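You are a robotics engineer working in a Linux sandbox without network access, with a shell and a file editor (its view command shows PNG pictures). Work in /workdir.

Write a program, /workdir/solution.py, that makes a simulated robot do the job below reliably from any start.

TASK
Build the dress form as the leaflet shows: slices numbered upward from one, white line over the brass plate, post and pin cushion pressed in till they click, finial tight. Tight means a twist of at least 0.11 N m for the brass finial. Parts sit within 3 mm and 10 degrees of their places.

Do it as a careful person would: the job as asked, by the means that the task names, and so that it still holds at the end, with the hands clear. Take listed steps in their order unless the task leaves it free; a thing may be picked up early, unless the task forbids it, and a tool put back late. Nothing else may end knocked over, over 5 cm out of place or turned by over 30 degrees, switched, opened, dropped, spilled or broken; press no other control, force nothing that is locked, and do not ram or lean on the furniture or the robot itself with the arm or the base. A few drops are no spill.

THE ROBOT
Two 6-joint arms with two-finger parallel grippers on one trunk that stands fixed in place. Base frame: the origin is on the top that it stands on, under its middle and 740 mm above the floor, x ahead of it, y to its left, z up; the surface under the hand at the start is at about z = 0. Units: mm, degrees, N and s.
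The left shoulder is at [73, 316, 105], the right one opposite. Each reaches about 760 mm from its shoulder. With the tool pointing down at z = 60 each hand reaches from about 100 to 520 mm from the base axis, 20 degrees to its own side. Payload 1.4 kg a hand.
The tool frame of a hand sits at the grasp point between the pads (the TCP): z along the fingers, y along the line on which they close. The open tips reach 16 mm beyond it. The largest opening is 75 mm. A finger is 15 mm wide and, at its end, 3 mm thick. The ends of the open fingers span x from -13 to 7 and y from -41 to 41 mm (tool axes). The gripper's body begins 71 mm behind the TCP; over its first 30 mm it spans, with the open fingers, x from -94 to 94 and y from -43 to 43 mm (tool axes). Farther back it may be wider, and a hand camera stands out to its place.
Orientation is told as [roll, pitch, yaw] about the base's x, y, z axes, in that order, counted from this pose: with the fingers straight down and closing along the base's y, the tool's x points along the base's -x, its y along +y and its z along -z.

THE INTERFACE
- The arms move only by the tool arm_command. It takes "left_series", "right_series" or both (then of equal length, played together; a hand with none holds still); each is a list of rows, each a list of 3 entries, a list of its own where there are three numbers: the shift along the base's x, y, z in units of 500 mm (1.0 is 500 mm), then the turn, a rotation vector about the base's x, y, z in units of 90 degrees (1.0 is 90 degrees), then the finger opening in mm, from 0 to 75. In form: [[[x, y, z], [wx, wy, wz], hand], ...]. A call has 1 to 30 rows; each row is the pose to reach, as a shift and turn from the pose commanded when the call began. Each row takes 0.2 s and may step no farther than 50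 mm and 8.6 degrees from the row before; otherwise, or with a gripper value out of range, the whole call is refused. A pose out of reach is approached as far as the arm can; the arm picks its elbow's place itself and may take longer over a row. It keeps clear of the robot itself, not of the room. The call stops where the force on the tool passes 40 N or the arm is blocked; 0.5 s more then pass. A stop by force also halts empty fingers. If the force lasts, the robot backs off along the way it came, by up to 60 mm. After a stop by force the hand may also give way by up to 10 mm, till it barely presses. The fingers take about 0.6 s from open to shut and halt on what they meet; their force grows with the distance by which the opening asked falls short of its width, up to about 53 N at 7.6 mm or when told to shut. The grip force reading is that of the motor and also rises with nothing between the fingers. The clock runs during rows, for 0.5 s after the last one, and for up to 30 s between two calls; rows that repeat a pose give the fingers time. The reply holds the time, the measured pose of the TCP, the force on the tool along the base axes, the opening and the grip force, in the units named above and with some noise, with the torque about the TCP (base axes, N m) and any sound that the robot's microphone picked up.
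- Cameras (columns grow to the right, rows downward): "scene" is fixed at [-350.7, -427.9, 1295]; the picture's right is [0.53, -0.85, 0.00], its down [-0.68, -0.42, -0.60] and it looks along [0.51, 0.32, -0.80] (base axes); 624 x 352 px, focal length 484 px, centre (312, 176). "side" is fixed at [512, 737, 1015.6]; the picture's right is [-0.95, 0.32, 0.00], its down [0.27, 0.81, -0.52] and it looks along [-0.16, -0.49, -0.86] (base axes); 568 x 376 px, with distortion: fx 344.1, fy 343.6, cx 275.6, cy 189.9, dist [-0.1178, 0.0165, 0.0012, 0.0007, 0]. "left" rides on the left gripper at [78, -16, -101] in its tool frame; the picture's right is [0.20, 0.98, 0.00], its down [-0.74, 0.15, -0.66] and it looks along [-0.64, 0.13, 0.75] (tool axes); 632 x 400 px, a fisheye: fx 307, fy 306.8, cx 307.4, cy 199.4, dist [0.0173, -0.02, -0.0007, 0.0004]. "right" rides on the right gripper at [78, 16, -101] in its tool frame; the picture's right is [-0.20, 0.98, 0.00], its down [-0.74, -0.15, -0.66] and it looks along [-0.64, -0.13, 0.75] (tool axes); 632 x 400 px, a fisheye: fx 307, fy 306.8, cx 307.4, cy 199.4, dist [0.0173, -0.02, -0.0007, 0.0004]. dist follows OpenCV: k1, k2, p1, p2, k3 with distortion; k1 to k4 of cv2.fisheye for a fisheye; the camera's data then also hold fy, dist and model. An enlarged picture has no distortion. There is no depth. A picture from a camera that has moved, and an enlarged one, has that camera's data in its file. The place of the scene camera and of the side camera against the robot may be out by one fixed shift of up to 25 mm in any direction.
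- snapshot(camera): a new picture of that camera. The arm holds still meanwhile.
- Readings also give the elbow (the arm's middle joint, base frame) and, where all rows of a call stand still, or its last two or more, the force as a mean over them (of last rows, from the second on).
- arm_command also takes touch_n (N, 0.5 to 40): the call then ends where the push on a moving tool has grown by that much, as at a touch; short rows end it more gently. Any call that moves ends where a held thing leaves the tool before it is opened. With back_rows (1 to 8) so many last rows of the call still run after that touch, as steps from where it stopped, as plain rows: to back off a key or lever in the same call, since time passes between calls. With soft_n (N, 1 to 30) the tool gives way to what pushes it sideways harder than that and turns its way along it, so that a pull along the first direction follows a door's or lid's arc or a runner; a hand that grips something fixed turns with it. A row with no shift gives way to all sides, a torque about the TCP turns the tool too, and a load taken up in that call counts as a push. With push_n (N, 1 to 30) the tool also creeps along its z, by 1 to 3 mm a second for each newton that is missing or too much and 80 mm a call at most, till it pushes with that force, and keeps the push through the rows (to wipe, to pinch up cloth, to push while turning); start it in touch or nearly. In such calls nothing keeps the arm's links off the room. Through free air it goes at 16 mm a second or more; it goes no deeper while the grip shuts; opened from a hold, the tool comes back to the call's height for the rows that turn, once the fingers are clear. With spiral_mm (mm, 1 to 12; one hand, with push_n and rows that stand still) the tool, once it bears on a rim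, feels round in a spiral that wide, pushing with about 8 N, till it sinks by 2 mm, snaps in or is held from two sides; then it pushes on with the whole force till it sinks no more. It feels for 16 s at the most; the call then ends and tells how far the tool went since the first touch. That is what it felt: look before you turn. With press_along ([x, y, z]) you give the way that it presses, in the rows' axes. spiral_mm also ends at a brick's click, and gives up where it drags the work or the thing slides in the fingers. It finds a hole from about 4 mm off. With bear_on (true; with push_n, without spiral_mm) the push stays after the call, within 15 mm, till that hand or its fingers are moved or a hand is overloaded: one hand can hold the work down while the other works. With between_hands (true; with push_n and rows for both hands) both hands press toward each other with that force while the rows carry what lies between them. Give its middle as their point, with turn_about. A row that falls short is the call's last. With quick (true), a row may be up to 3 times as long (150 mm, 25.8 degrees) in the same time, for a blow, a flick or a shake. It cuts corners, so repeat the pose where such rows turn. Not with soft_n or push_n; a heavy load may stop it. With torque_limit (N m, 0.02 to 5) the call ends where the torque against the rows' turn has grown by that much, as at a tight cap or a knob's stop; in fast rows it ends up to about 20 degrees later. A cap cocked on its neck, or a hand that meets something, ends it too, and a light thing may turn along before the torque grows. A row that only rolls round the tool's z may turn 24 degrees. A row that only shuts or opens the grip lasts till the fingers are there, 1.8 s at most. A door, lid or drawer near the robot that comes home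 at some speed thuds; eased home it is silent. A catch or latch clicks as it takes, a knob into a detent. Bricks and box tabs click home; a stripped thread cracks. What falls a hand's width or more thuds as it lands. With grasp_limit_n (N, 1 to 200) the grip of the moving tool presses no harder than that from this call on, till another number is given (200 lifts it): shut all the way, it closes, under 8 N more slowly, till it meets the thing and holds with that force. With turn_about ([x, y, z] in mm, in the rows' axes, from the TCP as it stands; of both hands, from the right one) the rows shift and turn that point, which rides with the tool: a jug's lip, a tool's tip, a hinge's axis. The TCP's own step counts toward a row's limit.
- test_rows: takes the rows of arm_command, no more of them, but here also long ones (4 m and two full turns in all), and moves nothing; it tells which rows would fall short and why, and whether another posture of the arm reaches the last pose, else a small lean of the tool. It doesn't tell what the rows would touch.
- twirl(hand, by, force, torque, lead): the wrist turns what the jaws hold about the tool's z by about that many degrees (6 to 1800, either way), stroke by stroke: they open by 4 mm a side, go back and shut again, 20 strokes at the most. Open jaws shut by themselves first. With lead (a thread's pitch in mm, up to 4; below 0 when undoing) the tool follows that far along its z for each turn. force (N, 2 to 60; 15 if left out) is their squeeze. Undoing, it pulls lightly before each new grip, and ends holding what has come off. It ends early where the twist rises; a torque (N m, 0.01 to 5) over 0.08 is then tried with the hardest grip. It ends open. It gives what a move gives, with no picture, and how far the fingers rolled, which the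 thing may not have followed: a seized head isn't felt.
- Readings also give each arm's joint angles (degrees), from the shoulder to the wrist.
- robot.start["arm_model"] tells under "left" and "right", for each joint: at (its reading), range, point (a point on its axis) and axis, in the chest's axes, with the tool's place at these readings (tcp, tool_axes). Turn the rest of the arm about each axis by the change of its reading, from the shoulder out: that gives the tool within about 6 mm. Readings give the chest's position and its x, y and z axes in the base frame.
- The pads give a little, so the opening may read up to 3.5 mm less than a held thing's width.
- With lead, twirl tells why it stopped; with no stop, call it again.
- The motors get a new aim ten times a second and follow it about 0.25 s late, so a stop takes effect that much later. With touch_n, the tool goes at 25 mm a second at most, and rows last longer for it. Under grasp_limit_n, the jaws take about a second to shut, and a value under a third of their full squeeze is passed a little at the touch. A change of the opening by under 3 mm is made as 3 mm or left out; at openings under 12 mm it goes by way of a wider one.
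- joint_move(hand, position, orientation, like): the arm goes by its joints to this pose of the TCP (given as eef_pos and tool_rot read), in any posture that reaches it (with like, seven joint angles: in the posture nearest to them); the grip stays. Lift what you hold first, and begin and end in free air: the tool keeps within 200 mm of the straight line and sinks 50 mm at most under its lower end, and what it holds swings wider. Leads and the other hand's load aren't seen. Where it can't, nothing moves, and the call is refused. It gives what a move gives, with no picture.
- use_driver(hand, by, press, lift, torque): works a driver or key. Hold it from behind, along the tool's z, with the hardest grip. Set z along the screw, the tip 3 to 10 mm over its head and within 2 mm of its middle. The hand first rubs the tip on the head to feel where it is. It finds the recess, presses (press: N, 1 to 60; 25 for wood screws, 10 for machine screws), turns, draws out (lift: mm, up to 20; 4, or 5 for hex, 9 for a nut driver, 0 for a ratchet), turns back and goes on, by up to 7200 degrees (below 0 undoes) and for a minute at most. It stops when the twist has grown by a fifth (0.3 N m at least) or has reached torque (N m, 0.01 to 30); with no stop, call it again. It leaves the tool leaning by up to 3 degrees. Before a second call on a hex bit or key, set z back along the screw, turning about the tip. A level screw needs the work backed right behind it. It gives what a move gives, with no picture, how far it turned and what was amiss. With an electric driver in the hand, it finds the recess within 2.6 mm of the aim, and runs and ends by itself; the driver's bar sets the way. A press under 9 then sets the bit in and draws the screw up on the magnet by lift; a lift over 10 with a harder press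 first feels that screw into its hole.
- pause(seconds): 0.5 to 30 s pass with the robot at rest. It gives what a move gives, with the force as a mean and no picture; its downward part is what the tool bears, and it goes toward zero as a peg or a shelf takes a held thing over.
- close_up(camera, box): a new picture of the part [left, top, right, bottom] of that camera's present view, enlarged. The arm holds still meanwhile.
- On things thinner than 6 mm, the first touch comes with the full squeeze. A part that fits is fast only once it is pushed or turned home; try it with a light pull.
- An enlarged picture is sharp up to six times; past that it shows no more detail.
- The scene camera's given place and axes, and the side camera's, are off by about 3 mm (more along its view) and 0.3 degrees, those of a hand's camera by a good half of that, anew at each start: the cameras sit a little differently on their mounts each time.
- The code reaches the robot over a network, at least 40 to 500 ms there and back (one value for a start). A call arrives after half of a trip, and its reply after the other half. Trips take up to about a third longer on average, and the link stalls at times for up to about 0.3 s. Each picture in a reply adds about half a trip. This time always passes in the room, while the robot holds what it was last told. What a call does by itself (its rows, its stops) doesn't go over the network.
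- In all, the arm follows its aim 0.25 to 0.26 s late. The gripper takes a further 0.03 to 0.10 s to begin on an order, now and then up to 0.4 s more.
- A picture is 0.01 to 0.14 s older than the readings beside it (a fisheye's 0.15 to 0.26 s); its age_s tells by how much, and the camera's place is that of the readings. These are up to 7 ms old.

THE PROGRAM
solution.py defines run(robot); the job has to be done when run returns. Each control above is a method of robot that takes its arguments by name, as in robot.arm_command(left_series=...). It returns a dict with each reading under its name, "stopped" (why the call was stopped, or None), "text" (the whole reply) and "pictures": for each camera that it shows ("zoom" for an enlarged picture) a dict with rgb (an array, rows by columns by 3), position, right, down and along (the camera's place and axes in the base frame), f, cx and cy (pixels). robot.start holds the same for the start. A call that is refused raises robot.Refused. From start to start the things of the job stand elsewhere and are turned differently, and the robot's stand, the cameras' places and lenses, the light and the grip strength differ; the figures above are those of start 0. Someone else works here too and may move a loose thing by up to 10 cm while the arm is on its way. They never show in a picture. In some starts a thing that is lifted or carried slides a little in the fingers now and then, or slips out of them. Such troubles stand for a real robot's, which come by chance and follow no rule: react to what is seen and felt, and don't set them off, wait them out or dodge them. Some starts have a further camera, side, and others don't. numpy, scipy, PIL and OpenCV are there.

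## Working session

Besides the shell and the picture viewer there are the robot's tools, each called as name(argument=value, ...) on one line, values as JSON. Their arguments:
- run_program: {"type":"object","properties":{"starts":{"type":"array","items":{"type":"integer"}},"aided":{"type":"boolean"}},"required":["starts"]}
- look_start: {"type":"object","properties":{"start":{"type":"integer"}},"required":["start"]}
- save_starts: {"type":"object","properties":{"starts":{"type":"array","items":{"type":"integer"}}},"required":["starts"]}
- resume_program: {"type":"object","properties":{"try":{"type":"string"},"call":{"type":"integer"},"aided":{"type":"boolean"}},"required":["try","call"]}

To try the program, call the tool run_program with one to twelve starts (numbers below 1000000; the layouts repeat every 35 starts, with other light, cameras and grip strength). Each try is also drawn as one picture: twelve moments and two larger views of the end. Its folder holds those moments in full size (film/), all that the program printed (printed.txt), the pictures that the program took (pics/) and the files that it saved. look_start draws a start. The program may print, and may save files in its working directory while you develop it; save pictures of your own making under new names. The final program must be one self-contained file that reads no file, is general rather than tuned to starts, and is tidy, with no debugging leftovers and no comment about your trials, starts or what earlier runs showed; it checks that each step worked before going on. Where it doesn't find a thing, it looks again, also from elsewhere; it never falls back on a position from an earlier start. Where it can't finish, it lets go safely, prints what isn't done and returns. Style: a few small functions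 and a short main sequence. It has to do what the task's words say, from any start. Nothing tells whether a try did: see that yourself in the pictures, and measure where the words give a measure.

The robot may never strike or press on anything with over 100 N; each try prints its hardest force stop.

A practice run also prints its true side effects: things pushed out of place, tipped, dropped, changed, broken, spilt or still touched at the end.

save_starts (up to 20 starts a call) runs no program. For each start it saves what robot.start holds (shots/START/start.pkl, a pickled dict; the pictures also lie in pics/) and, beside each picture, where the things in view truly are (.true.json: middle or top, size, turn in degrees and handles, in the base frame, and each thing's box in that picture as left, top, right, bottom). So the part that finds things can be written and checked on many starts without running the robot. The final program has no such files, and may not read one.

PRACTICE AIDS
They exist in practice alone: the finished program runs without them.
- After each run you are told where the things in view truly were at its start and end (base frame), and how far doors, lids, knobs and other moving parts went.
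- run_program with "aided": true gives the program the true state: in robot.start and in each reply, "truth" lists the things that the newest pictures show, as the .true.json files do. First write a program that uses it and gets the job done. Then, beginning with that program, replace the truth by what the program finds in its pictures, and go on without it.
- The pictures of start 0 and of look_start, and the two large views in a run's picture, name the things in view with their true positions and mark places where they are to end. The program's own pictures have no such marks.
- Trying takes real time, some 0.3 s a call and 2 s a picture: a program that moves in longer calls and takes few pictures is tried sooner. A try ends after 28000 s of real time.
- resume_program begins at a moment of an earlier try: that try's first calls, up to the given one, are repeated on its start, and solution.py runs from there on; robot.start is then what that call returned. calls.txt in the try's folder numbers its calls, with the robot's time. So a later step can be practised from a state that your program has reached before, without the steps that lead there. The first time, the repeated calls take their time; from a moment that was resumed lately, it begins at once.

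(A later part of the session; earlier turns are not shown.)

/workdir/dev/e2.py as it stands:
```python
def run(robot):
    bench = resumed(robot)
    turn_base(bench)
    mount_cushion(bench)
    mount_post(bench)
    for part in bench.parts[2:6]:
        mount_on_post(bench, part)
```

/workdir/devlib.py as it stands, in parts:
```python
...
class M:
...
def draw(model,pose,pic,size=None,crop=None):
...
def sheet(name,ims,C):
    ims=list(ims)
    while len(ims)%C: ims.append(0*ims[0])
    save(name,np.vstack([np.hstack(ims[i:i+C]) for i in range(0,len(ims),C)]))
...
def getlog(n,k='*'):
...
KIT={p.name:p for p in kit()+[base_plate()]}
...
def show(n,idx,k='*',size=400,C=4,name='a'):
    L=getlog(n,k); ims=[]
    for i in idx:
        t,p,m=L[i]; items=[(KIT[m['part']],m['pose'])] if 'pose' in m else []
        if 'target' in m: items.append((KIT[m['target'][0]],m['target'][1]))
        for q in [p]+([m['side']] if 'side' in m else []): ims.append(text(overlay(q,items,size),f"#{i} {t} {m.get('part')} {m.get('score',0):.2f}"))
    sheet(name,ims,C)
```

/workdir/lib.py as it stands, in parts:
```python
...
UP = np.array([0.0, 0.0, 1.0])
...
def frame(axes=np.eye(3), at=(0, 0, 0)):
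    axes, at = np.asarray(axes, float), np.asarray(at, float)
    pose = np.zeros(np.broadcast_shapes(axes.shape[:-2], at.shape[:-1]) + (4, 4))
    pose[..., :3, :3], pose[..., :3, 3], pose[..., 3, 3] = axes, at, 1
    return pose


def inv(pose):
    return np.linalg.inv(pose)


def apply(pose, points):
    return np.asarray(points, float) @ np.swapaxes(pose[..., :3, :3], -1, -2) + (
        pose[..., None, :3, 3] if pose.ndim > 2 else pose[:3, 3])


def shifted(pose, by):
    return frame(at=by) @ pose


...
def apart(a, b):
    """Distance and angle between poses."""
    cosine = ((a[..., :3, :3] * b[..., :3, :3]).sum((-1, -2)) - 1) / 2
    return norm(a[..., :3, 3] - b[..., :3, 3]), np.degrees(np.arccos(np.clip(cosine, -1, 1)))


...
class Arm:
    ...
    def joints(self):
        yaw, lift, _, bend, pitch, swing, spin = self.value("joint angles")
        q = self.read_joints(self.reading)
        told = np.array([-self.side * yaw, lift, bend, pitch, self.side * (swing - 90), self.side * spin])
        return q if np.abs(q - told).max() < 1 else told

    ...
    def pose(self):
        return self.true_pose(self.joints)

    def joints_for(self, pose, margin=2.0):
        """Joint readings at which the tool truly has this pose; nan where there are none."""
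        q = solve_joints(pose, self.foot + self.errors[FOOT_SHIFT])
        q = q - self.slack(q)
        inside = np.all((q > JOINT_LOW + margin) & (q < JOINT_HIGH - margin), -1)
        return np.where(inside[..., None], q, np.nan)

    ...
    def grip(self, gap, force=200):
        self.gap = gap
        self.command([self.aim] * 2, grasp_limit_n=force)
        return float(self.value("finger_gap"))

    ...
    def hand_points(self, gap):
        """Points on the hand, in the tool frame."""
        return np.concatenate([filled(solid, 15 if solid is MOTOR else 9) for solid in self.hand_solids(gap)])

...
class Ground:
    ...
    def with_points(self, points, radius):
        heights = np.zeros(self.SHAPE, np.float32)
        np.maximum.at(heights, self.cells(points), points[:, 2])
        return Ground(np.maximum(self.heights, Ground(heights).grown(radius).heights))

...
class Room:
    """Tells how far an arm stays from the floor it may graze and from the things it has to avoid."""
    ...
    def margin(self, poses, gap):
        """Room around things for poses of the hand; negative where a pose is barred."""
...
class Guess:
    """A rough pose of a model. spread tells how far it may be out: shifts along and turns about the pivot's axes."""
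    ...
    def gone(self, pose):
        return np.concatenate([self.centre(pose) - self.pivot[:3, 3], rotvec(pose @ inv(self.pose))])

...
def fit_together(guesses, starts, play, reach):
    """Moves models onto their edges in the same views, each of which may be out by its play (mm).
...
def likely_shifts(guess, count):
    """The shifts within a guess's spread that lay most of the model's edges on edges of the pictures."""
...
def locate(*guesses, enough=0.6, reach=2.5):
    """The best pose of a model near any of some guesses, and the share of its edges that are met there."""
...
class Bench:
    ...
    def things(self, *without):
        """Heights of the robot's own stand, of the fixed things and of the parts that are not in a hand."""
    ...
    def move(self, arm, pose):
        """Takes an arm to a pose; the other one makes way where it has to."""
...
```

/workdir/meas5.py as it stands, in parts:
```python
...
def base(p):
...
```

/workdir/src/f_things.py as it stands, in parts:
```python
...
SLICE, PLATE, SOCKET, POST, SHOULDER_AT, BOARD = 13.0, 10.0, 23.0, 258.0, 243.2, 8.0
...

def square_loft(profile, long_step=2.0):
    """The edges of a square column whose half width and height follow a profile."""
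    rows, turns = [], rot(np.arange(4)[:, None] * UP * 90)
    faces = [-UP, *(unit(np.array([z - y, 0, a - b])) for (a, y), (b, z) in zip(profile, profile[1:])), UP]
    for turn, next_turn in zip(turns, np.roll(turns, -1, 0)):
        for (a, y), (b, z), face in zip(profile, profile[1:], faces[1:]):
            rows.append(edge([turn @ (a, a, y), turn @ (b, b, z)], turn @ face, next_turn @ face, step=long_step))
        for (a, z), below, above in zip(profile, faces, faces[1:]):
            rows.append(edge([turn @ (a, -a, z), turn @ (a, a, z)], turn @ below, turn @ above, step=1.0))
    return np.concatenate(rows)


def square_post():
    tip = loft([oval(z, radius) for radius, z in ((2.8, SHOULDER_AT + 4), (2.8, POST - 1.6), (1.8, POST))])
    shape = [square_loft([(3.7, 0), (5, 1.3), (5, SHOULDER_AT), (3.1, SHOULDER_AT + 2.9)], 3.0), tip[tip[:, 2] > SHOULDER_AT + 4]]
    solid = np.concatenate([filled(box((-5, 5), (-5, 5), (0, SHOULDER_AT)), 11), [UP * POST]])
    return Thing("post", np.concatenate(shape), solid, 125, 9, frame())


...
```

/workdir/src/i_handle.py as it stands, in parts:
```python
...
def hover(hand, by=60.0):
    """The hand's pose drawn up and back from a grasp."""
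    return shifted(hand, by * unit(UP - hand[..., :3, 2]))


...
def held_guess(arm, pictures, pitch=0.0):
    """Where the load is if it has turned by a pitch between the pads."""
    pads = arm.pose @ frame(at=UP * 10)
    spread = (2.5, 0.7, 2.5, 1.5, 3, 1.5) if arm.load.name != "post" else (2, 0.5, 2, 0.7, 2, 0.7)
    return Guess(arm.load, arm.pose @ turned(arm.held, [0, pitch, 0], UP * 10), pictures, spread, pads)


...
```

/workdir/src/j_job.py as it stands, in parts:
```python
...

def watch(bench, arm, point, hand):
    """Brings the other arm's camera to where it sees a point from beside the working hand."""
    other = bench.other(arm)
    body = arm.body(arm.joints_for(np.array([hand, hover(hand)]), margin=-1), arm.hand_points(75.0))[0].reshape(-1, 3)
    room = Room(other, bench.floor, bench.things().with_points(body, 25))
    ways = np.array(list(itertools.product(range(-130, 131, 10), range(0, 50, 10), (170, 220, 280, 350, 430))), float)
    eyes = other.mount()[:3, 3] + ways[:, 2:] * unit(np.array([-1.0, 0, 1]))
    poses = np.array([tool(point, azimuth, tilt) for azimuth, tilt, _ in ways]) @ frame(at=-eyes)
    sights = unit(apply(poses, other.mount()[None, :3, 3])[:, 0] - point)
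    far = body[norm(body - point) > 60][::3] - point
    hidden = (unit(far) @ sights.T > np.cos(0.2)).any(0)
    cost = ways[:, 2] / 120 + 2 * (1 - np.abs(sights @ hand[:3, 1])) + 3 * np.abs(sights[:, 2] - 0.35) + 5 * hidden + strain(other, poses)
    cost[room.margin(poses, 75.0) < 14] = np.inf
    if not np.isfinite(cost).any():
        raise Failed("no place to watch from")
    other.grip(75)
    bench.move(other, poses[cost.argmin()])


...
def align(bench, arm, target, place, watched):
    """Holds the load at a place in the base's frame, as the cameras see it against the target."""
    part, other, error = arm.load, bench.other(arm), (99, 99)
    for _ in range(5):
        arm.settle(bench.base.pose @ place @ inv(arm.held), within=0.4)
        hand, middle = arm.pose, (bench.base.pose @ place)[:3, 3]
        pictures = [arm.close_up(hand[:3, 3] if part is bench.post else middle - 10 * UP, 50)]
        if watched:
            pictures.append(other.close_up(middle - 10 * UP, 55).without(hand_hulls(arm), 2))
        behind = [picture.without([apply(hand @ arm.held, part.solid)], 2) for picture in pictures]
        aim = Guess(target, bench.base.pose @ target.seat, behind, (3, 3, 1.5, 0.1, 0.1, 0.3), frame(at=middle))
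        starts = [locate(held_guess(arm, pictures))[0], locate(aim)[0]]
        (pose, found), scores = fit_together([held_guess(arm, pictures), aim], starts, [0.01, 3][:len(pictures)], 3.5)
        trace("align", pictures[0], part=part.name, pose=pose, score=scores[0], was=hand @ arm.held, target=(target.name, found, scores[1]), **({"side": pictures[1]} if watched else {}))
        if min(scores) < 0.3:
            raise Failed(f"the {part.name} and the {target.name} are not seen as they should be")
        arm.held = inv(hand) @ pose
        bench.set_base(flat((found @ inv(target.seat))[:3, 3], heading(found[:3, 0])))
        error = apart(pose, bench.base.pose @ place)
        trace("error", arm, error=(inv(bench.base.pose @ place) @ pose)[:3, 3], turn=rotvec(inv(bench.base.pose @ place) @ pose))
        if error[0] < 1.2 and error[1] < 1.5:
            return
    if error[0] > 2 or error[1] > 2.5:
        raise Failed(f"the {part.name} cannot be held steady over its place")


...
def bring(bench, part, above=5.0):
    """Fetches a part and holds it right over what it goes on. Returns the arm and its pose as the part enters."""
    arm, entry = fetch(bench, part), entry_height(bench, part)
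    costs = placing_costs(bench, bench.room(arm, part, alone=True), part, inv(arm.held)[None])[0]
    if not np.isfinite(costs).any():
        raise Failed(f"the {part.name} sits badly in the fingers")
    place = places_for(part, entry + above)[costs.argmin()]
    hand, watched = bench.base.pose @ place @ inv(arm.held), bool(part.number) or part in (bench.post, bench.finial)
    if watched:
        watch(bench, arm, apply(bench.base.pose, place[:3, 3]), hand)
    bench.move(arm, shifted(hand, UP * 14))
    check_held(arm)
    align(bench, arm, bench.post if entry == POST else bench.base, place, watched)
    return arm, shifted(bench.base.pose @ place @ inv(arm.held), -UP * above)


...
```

```bash
cd /workdir && cat mock.py devlib.py build.py truth.py; ls runs data
```

```text
import pickle, copy, glob, numpy as np, lib
from lib import *
class Mock:
    """kinematic stand-in: tracks perfectly, blank pictures"""
    class Refused(Exception): pass
    def __init__(s,start,joints=None):
        s.start=start; s.r={k:v for k,v in start.items() if k!='pictures'}; s.calls=0; s.rows=0
        s.arms={n:Arm(s,n) for n in ('left','right')}; s.cam={n:start['pictures'][n] for n in s.arms}; s.pose={n:a.reading for n,a in s.arms.items()}
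        s.width=None
    def put(s,n,T,gap):
        a=s.arms[n]; q=solve_joints(T,a.foot); s.pose[n]=T
        s.r[n+'_eef_pos']=T[:3,3].tolist(); s.r[n+'_tool_rot']=Rotation.from_matrix(T[:3,:3]@DOWN).as_euler('xyz',degrees=True).tolist()
        s.r[n+'_joint angles']=[-a.side*q[0],q[1],0,q[2],q[3],90+a.side*q[4],a.side*q[5]]; s.r[n+'_finger_gap']=gap
    def reply(s): return {**s.r,'stopped':None,'text':'','pictures':{}}
    def arm_command(s,**k):
        s.calls+=1
        for n in s.arms:
            rows=k.get(n+'_series')
            if rows is None: continue
            assert 1<=len(rows)<=30; s.rows+=len(rows)
            T0=s.pose[n]; prev=T0
            for d,w,g in rows:
                T=frame(rot(np.array(w)*90)@T0[:3,:3],T0[:3,3]+np.array(d)*500)
                a,b=apart(T,prev); assert a<=50 and b<=8.6,(a,b); assert 0<=g<=75; prev=T
            s.put(n,T,g or (s.width(n) if s.width else 0))
        return s.reply()
    def pause(s,**k): return s.reply()
    def picture(s,n):
        a=s.arms[n]; C=s.pose[n]@a.given_mount
        return {**s.cam[n],'rgb':np.zeros_like(s.cam[n]['rgb']),'position':C[:3,3],'right':C[:3,0],'down':C[:3,1],'along':C[:3,2]}
    def snapshot(s,camera): return {'pictures':{camera:s.picture(camera)}}
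    def close_up(s,camera,box): return {'pictures':{'zoom':s.picture(camera)}}
def fake(g,robot):
    g['fit_together']=lambda guesses,starts,play,reach:([x.pose for x in guesses],[.9]*len(guesses))
    g['likely_shifts']=lambda guess,count:np.zeros((1,3))
    take=g['take']; W={}
    def take2(bench,arm,part,grasp):
        W[arm.name]=float(g['width'](part,grasp)); take(bench,arm,part,grasp)
    g['take']=take2; robot.width=lambda n:W.get(n,0)
    ph=g['press_home']; g['press_home']=lambda arm:(True)
if __name__=='__main__':
    import os
    os.makedirs('/tmp/mock',exist_ok=True); os.chdir('/tmp/mock')
    if os.path.exists('log.pkl'): os.remove('log.pkl')
    r=Mock(pickle.load(open('/workdir/shots/0/start.pkl','rb')))
    g={'__name__':'lib'}; exec(compile(open('/workdir/solution.py').read(),'solution.py','exec'),g); fake(g,r)
    g['run'](r); print('calls',r.calls)
import pickle, glob, os, numpy as np, cv2
import lib
from lib import *
from truth import truth
class R: pass
def mk(d):
    p=Picture.__new__(Picture); p.__dict__.update(d); p._smoothed={}; return p
def load(k, redo=False):
    cache=f'/workdir/data/cal{k}.pkl'
    f=sorted(glob.glob(f'/workdir/runs/*_start{k}/survey.pkl'))[0]
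    start,ds=pickle.load(open(f,'rb'))
    r=R(); r.start=start
    arms=[Arm(r,'left'),Arm(r,'right')]
    if os.path.exists(cache) and not redo:
        errs,ds,points=pickle.load(open(cache,'rb'))
        for a,e in zip(arms,errs): a.errors=e
        pics=[mk(d) for d in ds]
    else:
        pics=[mk(d) for d in ds]
        points=calibrate(arms,pics)
        for p in pics: p._free=None
        pickle.dump(([a.errors for a in arms],[p.__dict__ for p in pics],points),open(cache,'wb'))
    return arms,pics,points
def save(name,rgb):
    cv2.imwrite(f'/workdir/v/{name}.png',np.ascontiguousarray(np.clip(rgb,0,255).astype(np.uint8)[...,::-1]))
def mosaic(pics,xs,ys,z):
    P=np.stack([*np.meshgrid(xs,ys,indexing='ij'),np.full((len(xs),len(ys)),float(z))],-1)
    best=np.zeros(P.shape[:2]); img=np.zeros(P.shape,np.float32)
    for p in pics:
        px=p.project(P); d=P-p.eye
        res=p.focal[0]/norm(d)*np.abs(unit(d)[...,2])*p.shows(px)
        m=res>best; img[m]=p.colours(px)[m]; best=np.maximum(best,res)
    return img

class M:
    def __init__(s,shape,discs=()): s.shape,s.discs=shape,discs
def draw(model,pose,pic,size=None,crop=None):
    im=pic.rgb.copy(); k=1
    pts=in_sight(model.shape,apply(inv(pose),pic.eye),model.discs)[0]
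    px=pic.project(apply(pose,pts))
    if crop:
        c=pic.project(apply(pose,model.shape[:,:3].mean(0))); h=max(12,crop*pic.focal[0]/norm(pose[:3,3]-pic.eye)); k=size/(2*h)
        A=np.array([[k,0,size/2-k*c[0]],[0,k,size/2-k*c[1]]]); im=cv2.warpAffine(im,A,(size,size),flags=cv2.INTER_CUBIC); px=px@A[:,:2].T+A[:,2]
    elif size:
        k=size/im.shape[1]; im=cv2.resize(im,None,fx=k,fy=k,interpolation=cv2.INTER_AREA); px=(px+.5)*k-.5
    for u,v in px: cv2.circle(im,(int(u*16),int(v*16)),16,(0,255,255),-1,cv2.LINE_AA,4)
    return im
def sheet(name,ims,C):
    ims=list(ims)
    while len(ims)%C: ims.append(0*ims[0])
    save(name,np.vstack([np.hstack(ims[i:i+C]) for i in range(0,len(ims),C)]))
def text(im,s,row=0):
    cv2.putText(im,s,(3,13+14*row),0,.45,(255,255,0),1,cv2.LINE_AA); return im
np.set_printoptions(suppress=True,linewidth=220,precision=2)
def getlog(n,k='*'):
    f=open(glob.glob(f'/workdir/runs/{n:03d}_start{k}/log.pkl')[0],'rb'); out=[]
    def pic(d):
        p=mk(d)
        if 'mask' in d: p._free=np.unpackbits(d['mask'])[:p.rgb.shape[0]*p.rgb.shape[1]].reshape(p.rgb.shape[:2])>0
        return p
    while True:
        try: t,d,m=pickle.load(f)
        except EOFError: return out
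        if 'side' in m: m['side']=pic(m['side'])
        out.append((t,pic(d),m))
KIT={p.name:p for p in kit()+[base_plate()]}
def overlay(pic,items,size=400):
    im=pic.rgb.copy(); im[~pic.free]=(im[~pic.free]*.6+[30,0,0]).astype(np.uint8)
    k=size/im.shape[1]; im=cv2.resize(im,(size,int(im.shape[0]*k)),interpolation=cv2.INTER_AREA)
    for (model,pose),c in zip(items,[(0,255,255),(255,255,0),(255,0,255)]*20):
        px=(pic.project(apply(pose,in_sight(model.shape,apply(inv(pose),pic.eye),model.discs)[0]))+.5)*k-.5
        for u,v in px: cv2.circle(im,(int(u*16),int(v*16)),12,c,-1,cv2.LINE_AA,4)
    out=np.zeros((size,size,3),np.uint8); out[:len(im)]=im[:size]
    return out
def show(n,idx,k='*',size=400,C=4,name='a'):
    L=getlog(n,k); ims=[]
    for i in idx:
        t,p,m=L[i]; items=[(KIT[m['part']],m['pose'])] if 'pose' in m else []
        if 'target' in m: items.append((KIT[m['target'][0]],m['target'][1]))
        for q in [p]+([m['side']] if 'side' in m else []): ims.append(text(overlay(q,items,size),f"#{i} {t} {m.get('part')} {m.get('score',0):.2f}"))
    sheet(name,ims,C)
import sys, glob
src=''.join(open(f).read() for f in sorted(glob.glob('/workdir/src/*.py')))
open('/workdir/lib.py','w').write(src)
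tail=''.join(open(f).read() for f in sys.argv[1:])
open('/workdir/solution.py','w').write(src+('\n\n'+tail if tail else ''))
print(len(src.splitlines()),'lines')
import json,glob,numpy as np
def truth(k):
    best={}
    out=[]
    for f in sorted(glob.glob(f'/workdir/shots/{k}/pics/*.true.json')):
        for t in json.load(open(f))['things']:
            key=(t['name'],tuple(t['centre']))
            if key not in best: best[key]=t
    return list(best.values())
data:
base.pkl
cal0.pkl
cal12.pkl
cal13.pkl
cal16.pkl
cal17.pkl
cal18.pkl
cal2.pkl
cal4.pkl
cal5.pkl
cal7.pkl
cal8.pkl
cal9.pkl
pat.pkl
tr0.pkl
tr7.pkl

runs:
002_start0
003_start2
004_start0
005_start0
006_start0
007_start0
007_start7
008_start12
008_start13
008_start16
008_start17
008_start18
008_start2
008_start4
008_start5
008_start8
008_start9
009_start0
010_start0
011_start0
012_start0
013_start0
```

View /workdir/start0/pics/000_side.png

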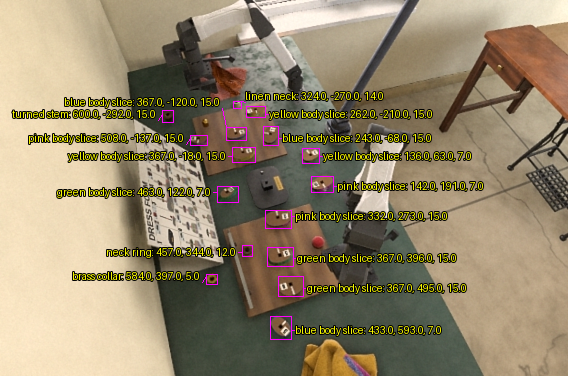

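```bash
cd /workdir && cat runs/013_start0/trace.txt | cut -c1-230 | head -70; ls runs/013_start0 runs/013_start0/film; cat runs/013_start0/printed.txt | tail -20
```

```text
#0 base base score 0.74 at [330.6 129.4   9.8] lean 0 moved [-0.9 -1.1 -0.2] [ 0.   0.1 -0.2]
#1 base base score 0.65 at [331.9 133.1   9.9] lean 0 moved [-0.5  0.3  0.1] [-0.   0.  -0.5]
fetch left t=148.5 [332.2 129.9  94.1] F[-0.1  0.2 -0.8] gap 49.9 part=pin cushion cost=[0.4 0.1] tilt=10.0 
#2 look pin cushion score 0.72 at [252.7 385.6   8. ] lean 1 moved [0.2 0.6 0. ] [-0.7 -0.3 -0. ]
at left t=167.5 [252.7 386.5  25.2] F[0.6 0.  0.7] gap 46.9 off=[0.1 0.5 0.7] 
gripped left t=169.1 [252.2 386.3  24.3] F[-0.7  0.7 -0.1] gap 35.4 want=36.0 
#3 held pin cushion score 0.75 at [249.1 385.6  63.6] lean 5 moved [ 0.9 -0.7 -2.7] [ 3.2  3.8 -0. ]
#4 held pin cushion score 0.68 at [372.3  97.1  44.6] lean 0 moved [ 1.1 -0.1 -0.9] [-0.4  0.2 -0. ]
#5 align pin cushion score 0.60 at [374.   95.8  23.8] lean 1 moved [-0.2  0.  -0.8] [ 0.3  0.5 -0. ] | base [333.5 133.9   8.6] 0.80
error left t=187.6 [369.9  97.   44.3] F[-0.1  0.   0.6] gap 35.4 error=[-1.4 -0.4 -0.3] turn=[ 0.5  0.3 -0.2] 
#6 align pin cushion score 0.59 at [374.4  96.   25.3] lean 4 moved [-1.7  0.3  1.4] [1.9 3.5 0. ] | base [333.9 134.    8.8] 0.79
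error left t=193.7 [371.6  97.1  44.4] F[ 0.4  0.  -0.6] gap 35.4 error=[-1.5 -0.3  1. ] turn=[ 2.9  2.5 -0.1] 
#7 align pin cushion score 0.64 at [375.6  97.2  24.9] lean 1 moved [-0.5  0.  -0.1] [ 0.2  1.2 -0. ] | base [334.1 134.4   8.8] 0.82
error left t=199.9 [372.1  98.9  43.8] F[ 0.9  0.  -0.5] gap 35.2 error=[-0.3  0.1  0.6] turn=[ 0.5  0.9 -0.1] 
#8 align pin cushion score 0.64 at [375.9  96.6  24.4] lean 1 moved [ 0.  -0.3  0.1] [-0.2  0.5 -0. ] | base [333.9 134.1   8.7] 0.78
error left t=206.0 [372.1  98.7  43.2] F[0.1 0.1 0.4] gap 35.2 error=[-0.  -0.3  0.3] turn=[-0.2  0.5 -0.3] 
sink left t=207.1 [372.7  98.2  40.2] F[-0.8  0.7  1.5] gap 35.2 done=2.6 off=[ 0.6 -0.5 -0.4] 
sink left t=207.9 [373.1  98.5  38.5] F[ 0.3  0.1 -0.3] gap 35.2 done=5.2 off=[ 1.  -0.2  0.5] 
sink left t=208.8 [372.4  98.7  34.5] F[ 1.  -0.1 -0.3] gap 35.2 done=7.8 off=[ 0.3  0.  -1. ] 
sink left t=209.6 [372.4  98.8  32.1] F[-0.4 -0.1 -0.7] gap 35.2 done=10.3 off=[ 0.3  0.1 -0.8] 
sink left t=210.3 [372.4  98.9  29.4] F[-0.1 -0.3  1. ] gap 35.2 done=12.9 off=[ 0.3  0.2 -0.9] 
sink left t=211.1 [372.3  98.7  29.5] F[-0.9  0.3  2.1] gap 35.2 done=15.5 off=[0.2 0.  1.8] 
press left t=212.3 [371.6  98.2  29.3] F[0.4 0.1 6.7] gap 35.2 force=6 text= 
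press left t=213.4 [371.9  99.5  28.9] F[-1.5  1.  13.9] gap 35.2 force=11 text= 
press left t=214.6 [372.3  98.4  23.1] F[-0.3  0.6 17.4] gap 35.0 force=16 text= 
press left t=215.8 [371.7  98.5  23. ] F[-1.1  1.1 20.9] gap 35.0 force=21 text= 
press left t=216.9 [369.  100.   19.1] F[-1.1  1.1 24.3] gap 35.0 force=26 text= 
press left t=218.1 [367.6 100.4  17.3] F[-0.2  0.9 29. ] gap 35.0 force=31 text= 
press left t=219.3 [366.8 101.2  16.8] F[-1.2  2.2 32.5] gap 35.2 force=36 text= 
fetch left t=225.6 [360.4 104.2  77.4] F[-0.2  0.   0. ] gap 48.2 part=post cost=[1.2 0.2] tilt=65.0 
#9 look post score 0.83 at [511.1 512.2  24.7] lean 90 moved [2.1 4.2 0.7] [-0.3 -0.7 -0.1]
at left t=241.9 [506.6 383.2  32.5] F[-0.9 -0.2 -0.3] gap 22.2 off=[-0.7 -0.7  1.3] 
gripped left t=243.0 [508.  383.2  32.5] F[-0.2 -0.1 -0.5] gap 9.4 want=10.0 
#10 held post score 0.61 at [509.  500.7  74.4] lean 89 moved [-0.5 -0.  -0.9] [-0.2 -0.1 -0.3]
#11 held post score 0.65 at [329.1 139.6  47.3] lean 1 moved [-2.   1.7 -4.5] [-1.  -1.8  2.4]
#12 align post score 0.62 at [334.5 132.9  33. ] lean 3 moved [ 0.8 -0.7 -3.1] [ 1.9  2.9 -1.4] | base [332.8 135.7  10.1] 0.71
error left t=261.0 [334.3 134.9 169.8] F[0.4 0.  0.5] gap 9.4 error=[-1. -3. -4.] turn=[ 3.4  0.4 -1.1] 
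#13 align post score 0.57 at [333.  135.6  35.4] lean 0 moved [ 0.2 -0.2 -1.5] [-0.1 -0.2 -0.2] | base [332.4 135.7  10.8] 0.75
error left t=264.2 [325.8 142.4 173.4] F[ 0.5  0.5 -0.3] gap 9.4 error=[ 0.3 -0.4 -2.3] turn=[-0.2 -0.  -0.2] 
#14 align post score 0.64 at [331.7 136.5  36. ] lean 0 moved [-0.3  0.2 -1.7] [ 0.1  0.2 -0.1] | base [332.4 135.8  11.3] 0.76
error left t=267.4 [325.5 142.4 175.7] F[-0.1  0.4 -0.7] gap 9.4 error=[ 0.   1.1 -2.3] turn=[0.3 0.  0.2] 
#15 align post score 0.60 at [332.4 136.   36.4] lean 0 moved [ 0.   0.  -1.8] [-0.1  0.   0. ] | base [332.2 135.8  11.7] 0.74
error left t=270.6 [325.6 142.3 177.9] F[-0.2 -0.1 -0.9] gap 9.4 error=[ 0.1  0.1 -2.3] turn=[0.  0.1 0. ] 
#16 align post score 0.53 at [332.7 135.2  37.5] lean 0 moved [-0.1  0.2 -1.3] [ 0.   0.1 -0.1] | base [332.1 135.8  11.9] 0.78
error left t=272.9 [325.5 141.8 180.2] F[ 0.8 -0.4 -1. ] gap 9.4 error=[-0.1 -0.8 -1.4] turn=[-0.2  0.  -0.2] 
sink left t=273.9 [325.5 141.8 180.3] F[ 0.2 -0.2  0. ] gap 9.4 done=2.7 off=[-0.  -0.   2.8] 
sink left t=274.7 [325.6 141.4 178.6] F[-0.1  0.4  0. ] gap 9.4 done=5.4 off=[ 0.2 -0.4  3.8] 
#17 end None score 0.00
runs/013_start0:
calls.txt
film
film.png
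log.pkl
pics
printed.txt
solution.py
trace.txt

runs/013_start0/film:
00_119s.png
01_129s.png
02_146s.png
03_153s.png
04_162s.png
05_181s.png
06_192s.png
07_213s.png
08_226s.png
09_238s.png
10_269s.png
11_278s.png
```

```bash
cd /workdir && export OMP_NUM_THREADS=1 OPENBLAS_NUM_THREADS=1 && python3 -c "
from devlib import *
show(13,[9,10,12,16],size=480,C=3)
"
```

```text
(no output)
```

View /workdir/v/a.png

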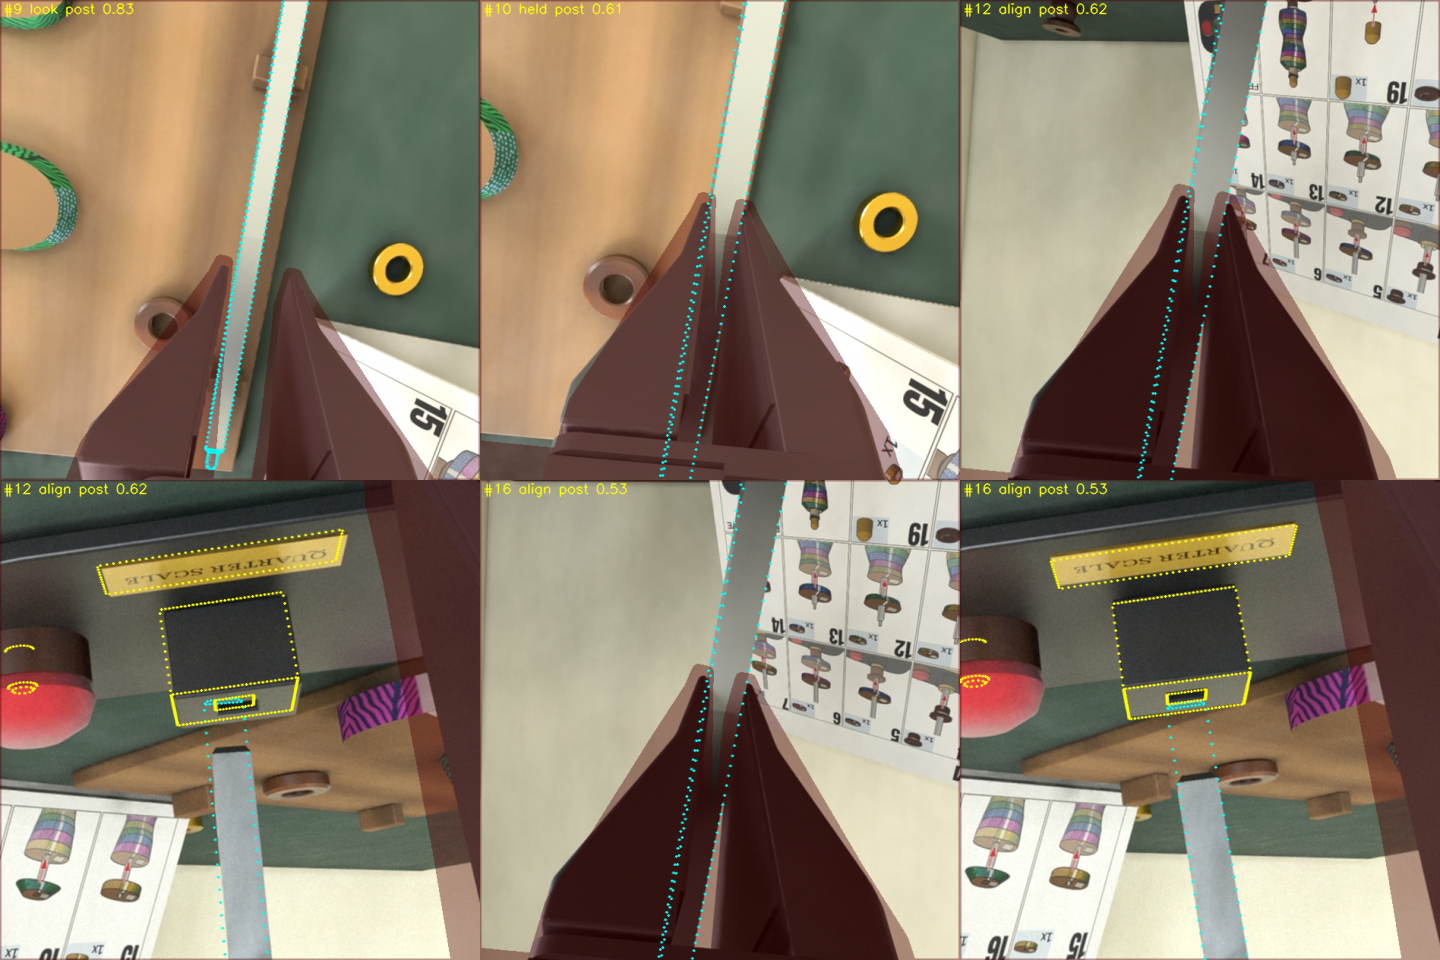

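```bash
cd /workdir && export OMP_NUM_THREADS=1 OPENBLAS_NUM_THREADS=1 && cat > /tmp/d1.py <<'E'
import sys; sys.path.insert(0,'/workdir')
from devlib import *
L=getlog(13); post=KIT['post']
for i in (10,11):
    t,p,m=L[i]; hand=p.pose@inv(p.mount); pads=hand@frame(at=UP*10)
    g=Guess(post,m['was'],[p],(2,.5,2,.7,2,.7),pads)
    for by in likely_shifts(g,2):
        (pose,),(met,)=fit_together([g],[shifted(g.pose,by)],[.01],2.5)
        print(i,by,met,(inv(g.pose)@pose)[:3,3],g.gone(pose))
E
python3 /tmp/d1.py
```

```text
10 [-1.01 -0.81  1.82] 0.5943251225924702 [0.03 0.42 0.02] [-0.14 -0.01 -0.12  0.25  0.02 -0.08]
10 [-0.04 -0.56 -3.56] 0.5721866623881258 [0.01 0.43 0.02] [-0.13 -0.01 -0.1   0.24  0.02 -0.07]
11 [0. 0. 0.] 0.5225021153348561 [0.37 0.12 0.  ] [-0.    0.17  0.    0.09 -0.07  0.02]
```

```bash
cd /workdir && export OMP_NUM_THREADS=1 OPENBLAS_NUM_THREADS=1 && python3 - <<'E'
import re
s=open('src/f_things.py').read()
s=s.replace('''def square_loft(profile, long_step=2.0):
    """The edges of a square column whose half width and height follow a profile."""''','''def square_loft(profile):
    """The edges of a square column whose half width and height follow a profile."""''')
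s=s.replace("next_turn @ face, step=long_step))","next_turn @ face, step=1.0))")
s=s.replace('''    shape = [square_loft([(3.7, 0), (5, 1.3), (5, SHOULDER_AT), (3.1, SHOULDER_AT + 2.9)], 3.0), tip[tip[:, 2] > SHOULDER_AT + 4]]
''','''    bar = square_loft([(3.7, 0), (5, 1.3), (5, SHOULDER_AT), (3.1, SHOULDER_AT + 2.9)])
    near_an_end = np.abs(bar[:, 2] - SHOULDER_AT / 2) > SHOULDER_AT / 2 - 14
    shape = [bar[near_an_end | (bar[:, 2] % 6 < 1)], tip[tip[:, 2] > SHOULDER_AT + 4]]
''')
open('src/f_things.py','w').write(s)
E
python3 build.py && cat > /tmp/d1.py <<'E'
import sys; sys.path.insert(0,'/workdir')
from devlib import *
L=getlog(13); post=KIT['post']; ims=[]
t,p,m=L[9]
for d in (-10,-5,0,5,10):
    P=m['was']@frame(at=UP*d)
    pose,sc=locate(Guess(post,P,[p],(3,3,7,1,1,.5),P@frame(at=UP*125)))
    print(d,pose[:3,3],sc)
M2=M(post.shape[post.shape[:,2]>225]); ims.append(draw(M2,pose,p,450,25))
for i in (12,16):
  t,p,m=L[i]; hand=p.pose@inv(p.mount)
  for d in (0,5,10,15,20,25):
    P=m['pose']@frame(at=UP*d)
    pose,sc=locate(Guess(post,P,[p,m['side']],(1.5,1.5,7,1,1,.5),P@frame(at=UP*125)))
    print(i,d,pose[:3,3],(inv(pose)@hand)[:3,3],sc)
  M2=M(post.shape[post.shape[:,2]<25]); ims.append(draw(M2,pose,m['side'],450,25))
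sheet('a',ims,3)
E
python3 /tmp/d1.py
```

```text
1501 lines
-10 [510.96 512.33  25.41] 0.6636391202629305
-5 [510.96 511.82  25.18] 0.635377309925889
0 [510.92 511.3   25.04] 0.627070798781868
5 [510.9  509.58  24.92] 0.5992491959143345
10 [510.63 498.26  24.92] 0.46701677450187024
12 0 [334.4  132.97  45.78] [ -0.04   9.21 123.71] 0.6902921285769864
12 5 [334.45 133.    45.93] [ -0.01   9.19 123.56] 0.7402459580565022
12 10 [334.44 132.97  45.99] [ -0.01   9.22 123.5 ] 0.7189213342852896
12 15 [334.42 132.96  46.05] [  0.     9.22 123.44] 0.7228434920317427
12 20 [334.41 132.93  46.08] [  0.01   9.22 123.41] 0.7469287927722961
12 25 [334.38 132.91  46.19] [ -0.     9.24 123.3 ] 0.6688575454233188
16 0 [332.63 135.29  36.14] [ -0.37   9.6  144.06] 0.5018239833973251
16 5 [332.68 135.27  56.37] [ -0.39   9.54 123.85] 0.6746901227891641
16 10 [332.66 135.24  56.47] [ -0.38   9.54 123.75] 0.6752084428767445
16 15 [332.62 135.19  56.53] [ -0.39   9.54 123.69] 0.6458221339787625
16 20 [332.7  135.27  56.56] [ -0.37   9.54 123.66] 0.6117191030757448
16 25 [332.65 135.21  56.66] [ -0.37   9.51 123.56] 0.6491316013408482
```

View /workdir/v/a.png

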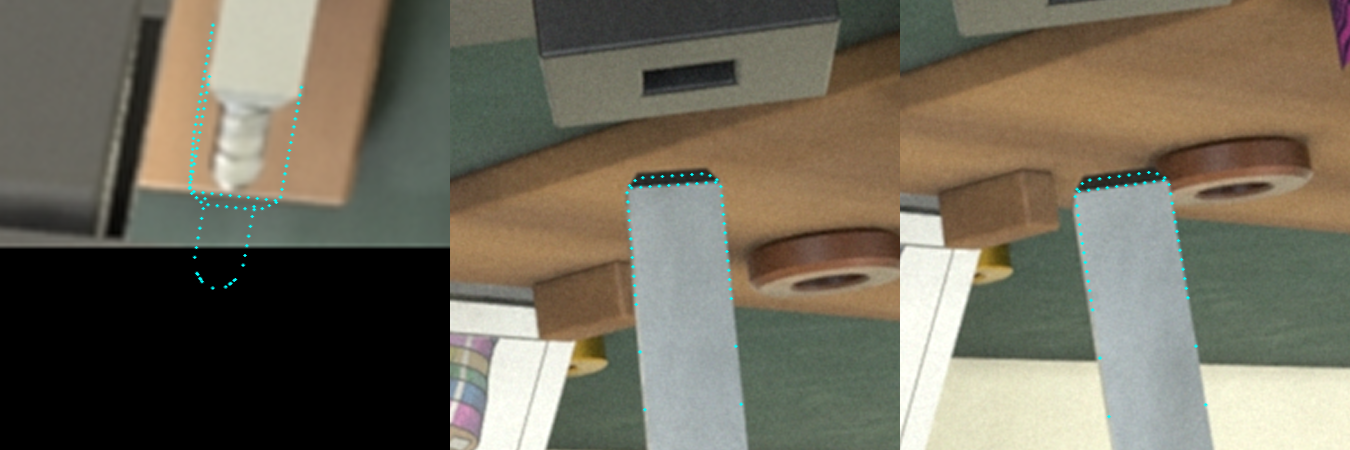

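```bash
cd /workdir && export OMP_NUM_THREADS=1 OPENBLAS_NUM_THREADS=1 && python3 - <<'E'
s=open('src/j_job.py').read()
s=s.replace('''def watch(bench, arm, point, hand):
    """Brings the other arm's camera to where it sees a point from beside the working hand."""
    other = bench.other(arm)
    body = arm.body(arm.joints_for(np.array([hand, hover(hand)]), margin=-1), arm.hand_points(75.0))[0].reshape(-1, 3)
    room = Room(other, bench.floor, bench.things().with_points(body, 25))
''','''def watch(bench, arm, point):
    """Brings the other arm's camera to where it sees a point from beside the working hand."""
    other, hand = bench.other(arm), arm.pose
    body = arm.body(arm.joints[None], arm.hand_points(75.0))[0][0]
    room = Room(other, bench.floor, bench.things().with_points(body, 25))
''')
s=s.replace('''    cost[room.margin(poses, 75.0) < 14] = np.inf
''','''    cost[room.margin(poses, 75.0) < 14] = np.inf
    cost += 0.6 * (apart(poses, other.pose)[0] > 25)
''')
s=s.replace('''    other.grip(75)
    bench.move(other, poses[cost.argmin()])
''','''    if apart(poses[cost.argmin()], other.pose)[0] > 25 or other.gap < 75:
        other.grip(75)
        bench.move(other, poses[cost.argmin()])
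''')
s=s.replace('''    if watched:
        watch(bench, arm, apply(bench.base.pose, place[:3, 3]), hand)
    bench.move(arm, shifted(hand, UP * 14))
''','''    bench.move(arm, shifted(hand, UP * 14))
    if watched:
        watch(bench, arm, apply(bench.base.pose, place[:3, 3]))
''')
open('src/j_job.py','w').write(s)
s=open('src/i_handle.py').read()
s=s.replace("else (2, 0.5, 2, 0.7, 2, 0.7)","else (4, 0.5, 4, 0.7, 2, 0.7)")
open('src/i_handle.py','w').write(s)
E
python3 build.py dev/trace.py dev/w0.py dev/e2.py && time python3 mock.py 2>&1 | tail -20; grep -E "^(fetch|restage|top)" /tmp/mock/trace.txt | cut -c1-200
```

```text
1503 lines
calls 194
fetch left t=0.0 [331.5 130.5  91. ] F[ 0.1 -1.   0. ] gap 50.0 part=pin cushion cost=[0.4 0.1] tilt=10.0 
fetch left t=0.0 [370.   98.2  87.8] F[ 0.1 -1.   0. ] gap 47.99999999994358 part=post cost=[1.1 0.1] tilt=65.0 
top left t=0.0 [300.  156.9 189.7] F[ 0.1 -1.   0. ] gap 22.00008617607935 hand=[328.5 133.  215.5] cost=1.5 tilt=25.0 
fetch left t=0.0 [286.3 168.4 195.5] F[ 0.1 -1.   0. ] gap 40.0 part=collar cost=[1.  0.1] tilt=45.0 
restage right t=0.0 [244.4   3.3  65.1] F[-0.1 -0.2 -0.3] gap 75.0 part=stem to=[232.  60.   0.] cost=4.3 
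fetch left t=0.0 [163.9 360.  170. ] F[ 0.1 -1.   0. ] gap 42.00005839835638 part=stem cost=[0.7 0.3] tilt=40.0 
restage left t=0.0 [307.  141.9 236.6] F[ 0.1 -1.   0. ] gap 56.000000234683476 part=slice 1 to=[152. -68.   0.] cost=3.3 
fetch left t=0.0 [145.8 -74.6  76.1] F[ 0.1 -1.   0. ] gap 65.99999999819877 part=slice 1 cost=[0.5 0.1] tilt=40.0 
fetch left t=0.0 [314.3 147.6 236.9] F[ 0.1 -1.   0. ] gap 65.99999999818533 part=slice 2 cost=[0.5 0.1] tilt=40.0 
real	0m40.231s
user	0m38.999s
sys	0m0.650s
```

resume_program(try="007_start0", call=65)

```text
start 0: the program crashed; ended at 316 s after 157 calls; force stops 0; side effects: form collar is still touched; picture: runs/014_start0/film.png
truly, at the start (base frame, mm): brass collar middle [584.0, 397.0, 5.0], turned -152.0 degrees; turned stem middle [600.0, -292.0, 15.0], turned 14.0 degrees; blue body slice middle [243.0, -68.0, 15.0], turned 54.0 degrees; pink body slice middle [332.0, 273.0, 15.0], turned -9.0 degrees; yellow body slice middle [367.0, -18.0, 15.0], turned 0.0 degrees; green body slice middle [367.0, 396.0, 15.0], turned 0.0 degrees; blue body slice middle [433.0, 593.0, 7.0], turned -63.0 degrees; pink body slice middle [508.0, -137.0, 15.0], turned 161.0 degrees; yellow body slice middle [136.0, 63.0, 7.0], turned 14.0 degrees; green body slice middle [367.0, 495.0, 15.0], turned 180.0 degrees; blue body slice middle [367.0, -120.0, 15.0], turned 0.0 degrees; pink body slice middle [142.0, 191.0, 7.0], turned -175.0 degrees; yellow body slice middle [262.0, -210.0, 15.0], turned 180.0 degrees; green body slice middle [463.0, 122.0, 7.0], turned 22.0 degrees; linen neck middle [324.0, -270.0, 14.0], turned 30.0 degrees; neck ring middle [457.0, 344.0, 12.0], turned -170.0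 degrees
truly, at the end (base frame, mm): brass collar middle [582.0, 396.0, 5.0], turned -153.0 degrees; turned stem middle [600.0, -292.0, 15.0], turned 14.0 degrees; blue body slice middle [243.0, -68.0, 15.0], turned 54.0 degrees; pink body slice middle [332.0, 273.0, 15.0], turned -9.0 degrees; yellow body slice middle [367.0, -18.0, 15.0], turned 0.0 degrees; green body slice middle [367.0, 396.0, 15.0], turned 0.0 degrees; blue body slice middle [433.0, 593.0, 7.0], turned -63.0 degrees; pink body slice middle [508.0, -137.0, 15.0], turned 161.0 degrees; yellow body slice middle [136.0, 63.0, 7.0], turned 14.0 degrees; green body slice middle [367.0, 495.0, 15.0], turned -180.0 degrees; blue body slice middle [367.0, -120.0, 15.0], turned 0.0 degrees; pink body slice middle [142.0, 191.0, 7.0], turned -175.0 degrees; yellow body slice middle [262.0, -210.0, 15.0], turned 180.0 degrees; green body slice middle [463.0, 122.0, 7.0], turned 22.0 degrees; linen neck middle [324.0, -270.0, 14.0], turned 30.0 degrees; neck ring middle [457.0, 344.0, 12.0], turned -170.0 degrees
Traceback (most recent call last):
  File "solution.py", line 1564, in run
    mount_on_post(bench, part)
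    ~~~~~~~~~~~~~^^^^^^^^^^^^^
  File "solution.py", line 1489, in mount_on_post
    arm, entry = bring(bench, part)
                 ~~~~~^^^^^^^^^^^^^
  File "solution.py", line 1426, in bring
    arm, entry = fetch(bench, part), entry_height(bench, part)
                 ~~~~~^^^^^^^^^^^^^
  File "solution.py", line 1418, in fetch
    take(bench, arm, part, choices[total.argmin()])
    ~~~~^^^^^^^^^^^^^^^^^^^^^^^^^^^^^^^^^^^^^^^^^^^
  File "solution.py", line 1167, in take
    if arm.line(hover(hand), rest=1):
       ~~~~~~~~^^^^^^^^^^^^^^^^^^^^^
  File "solution.py", line 377, in line
    return self.play(self.joints_for(between(start, pose, step), margin=-1), rest, **options)
           ~~~~~~~~~^^^^^^^^^^^^^^^^^^^^^^^^^^^^^^^^^^^^^^^^^^^^^^^^^^^^^^^^^^^^^^^^^^^^^^^^^
  File "solution.py", line 352, in play
    raise Failed(f"a pose is out of the {self.name} arm's reach")
<run_path>.Failed: a pose is out of the left arm's reach
```

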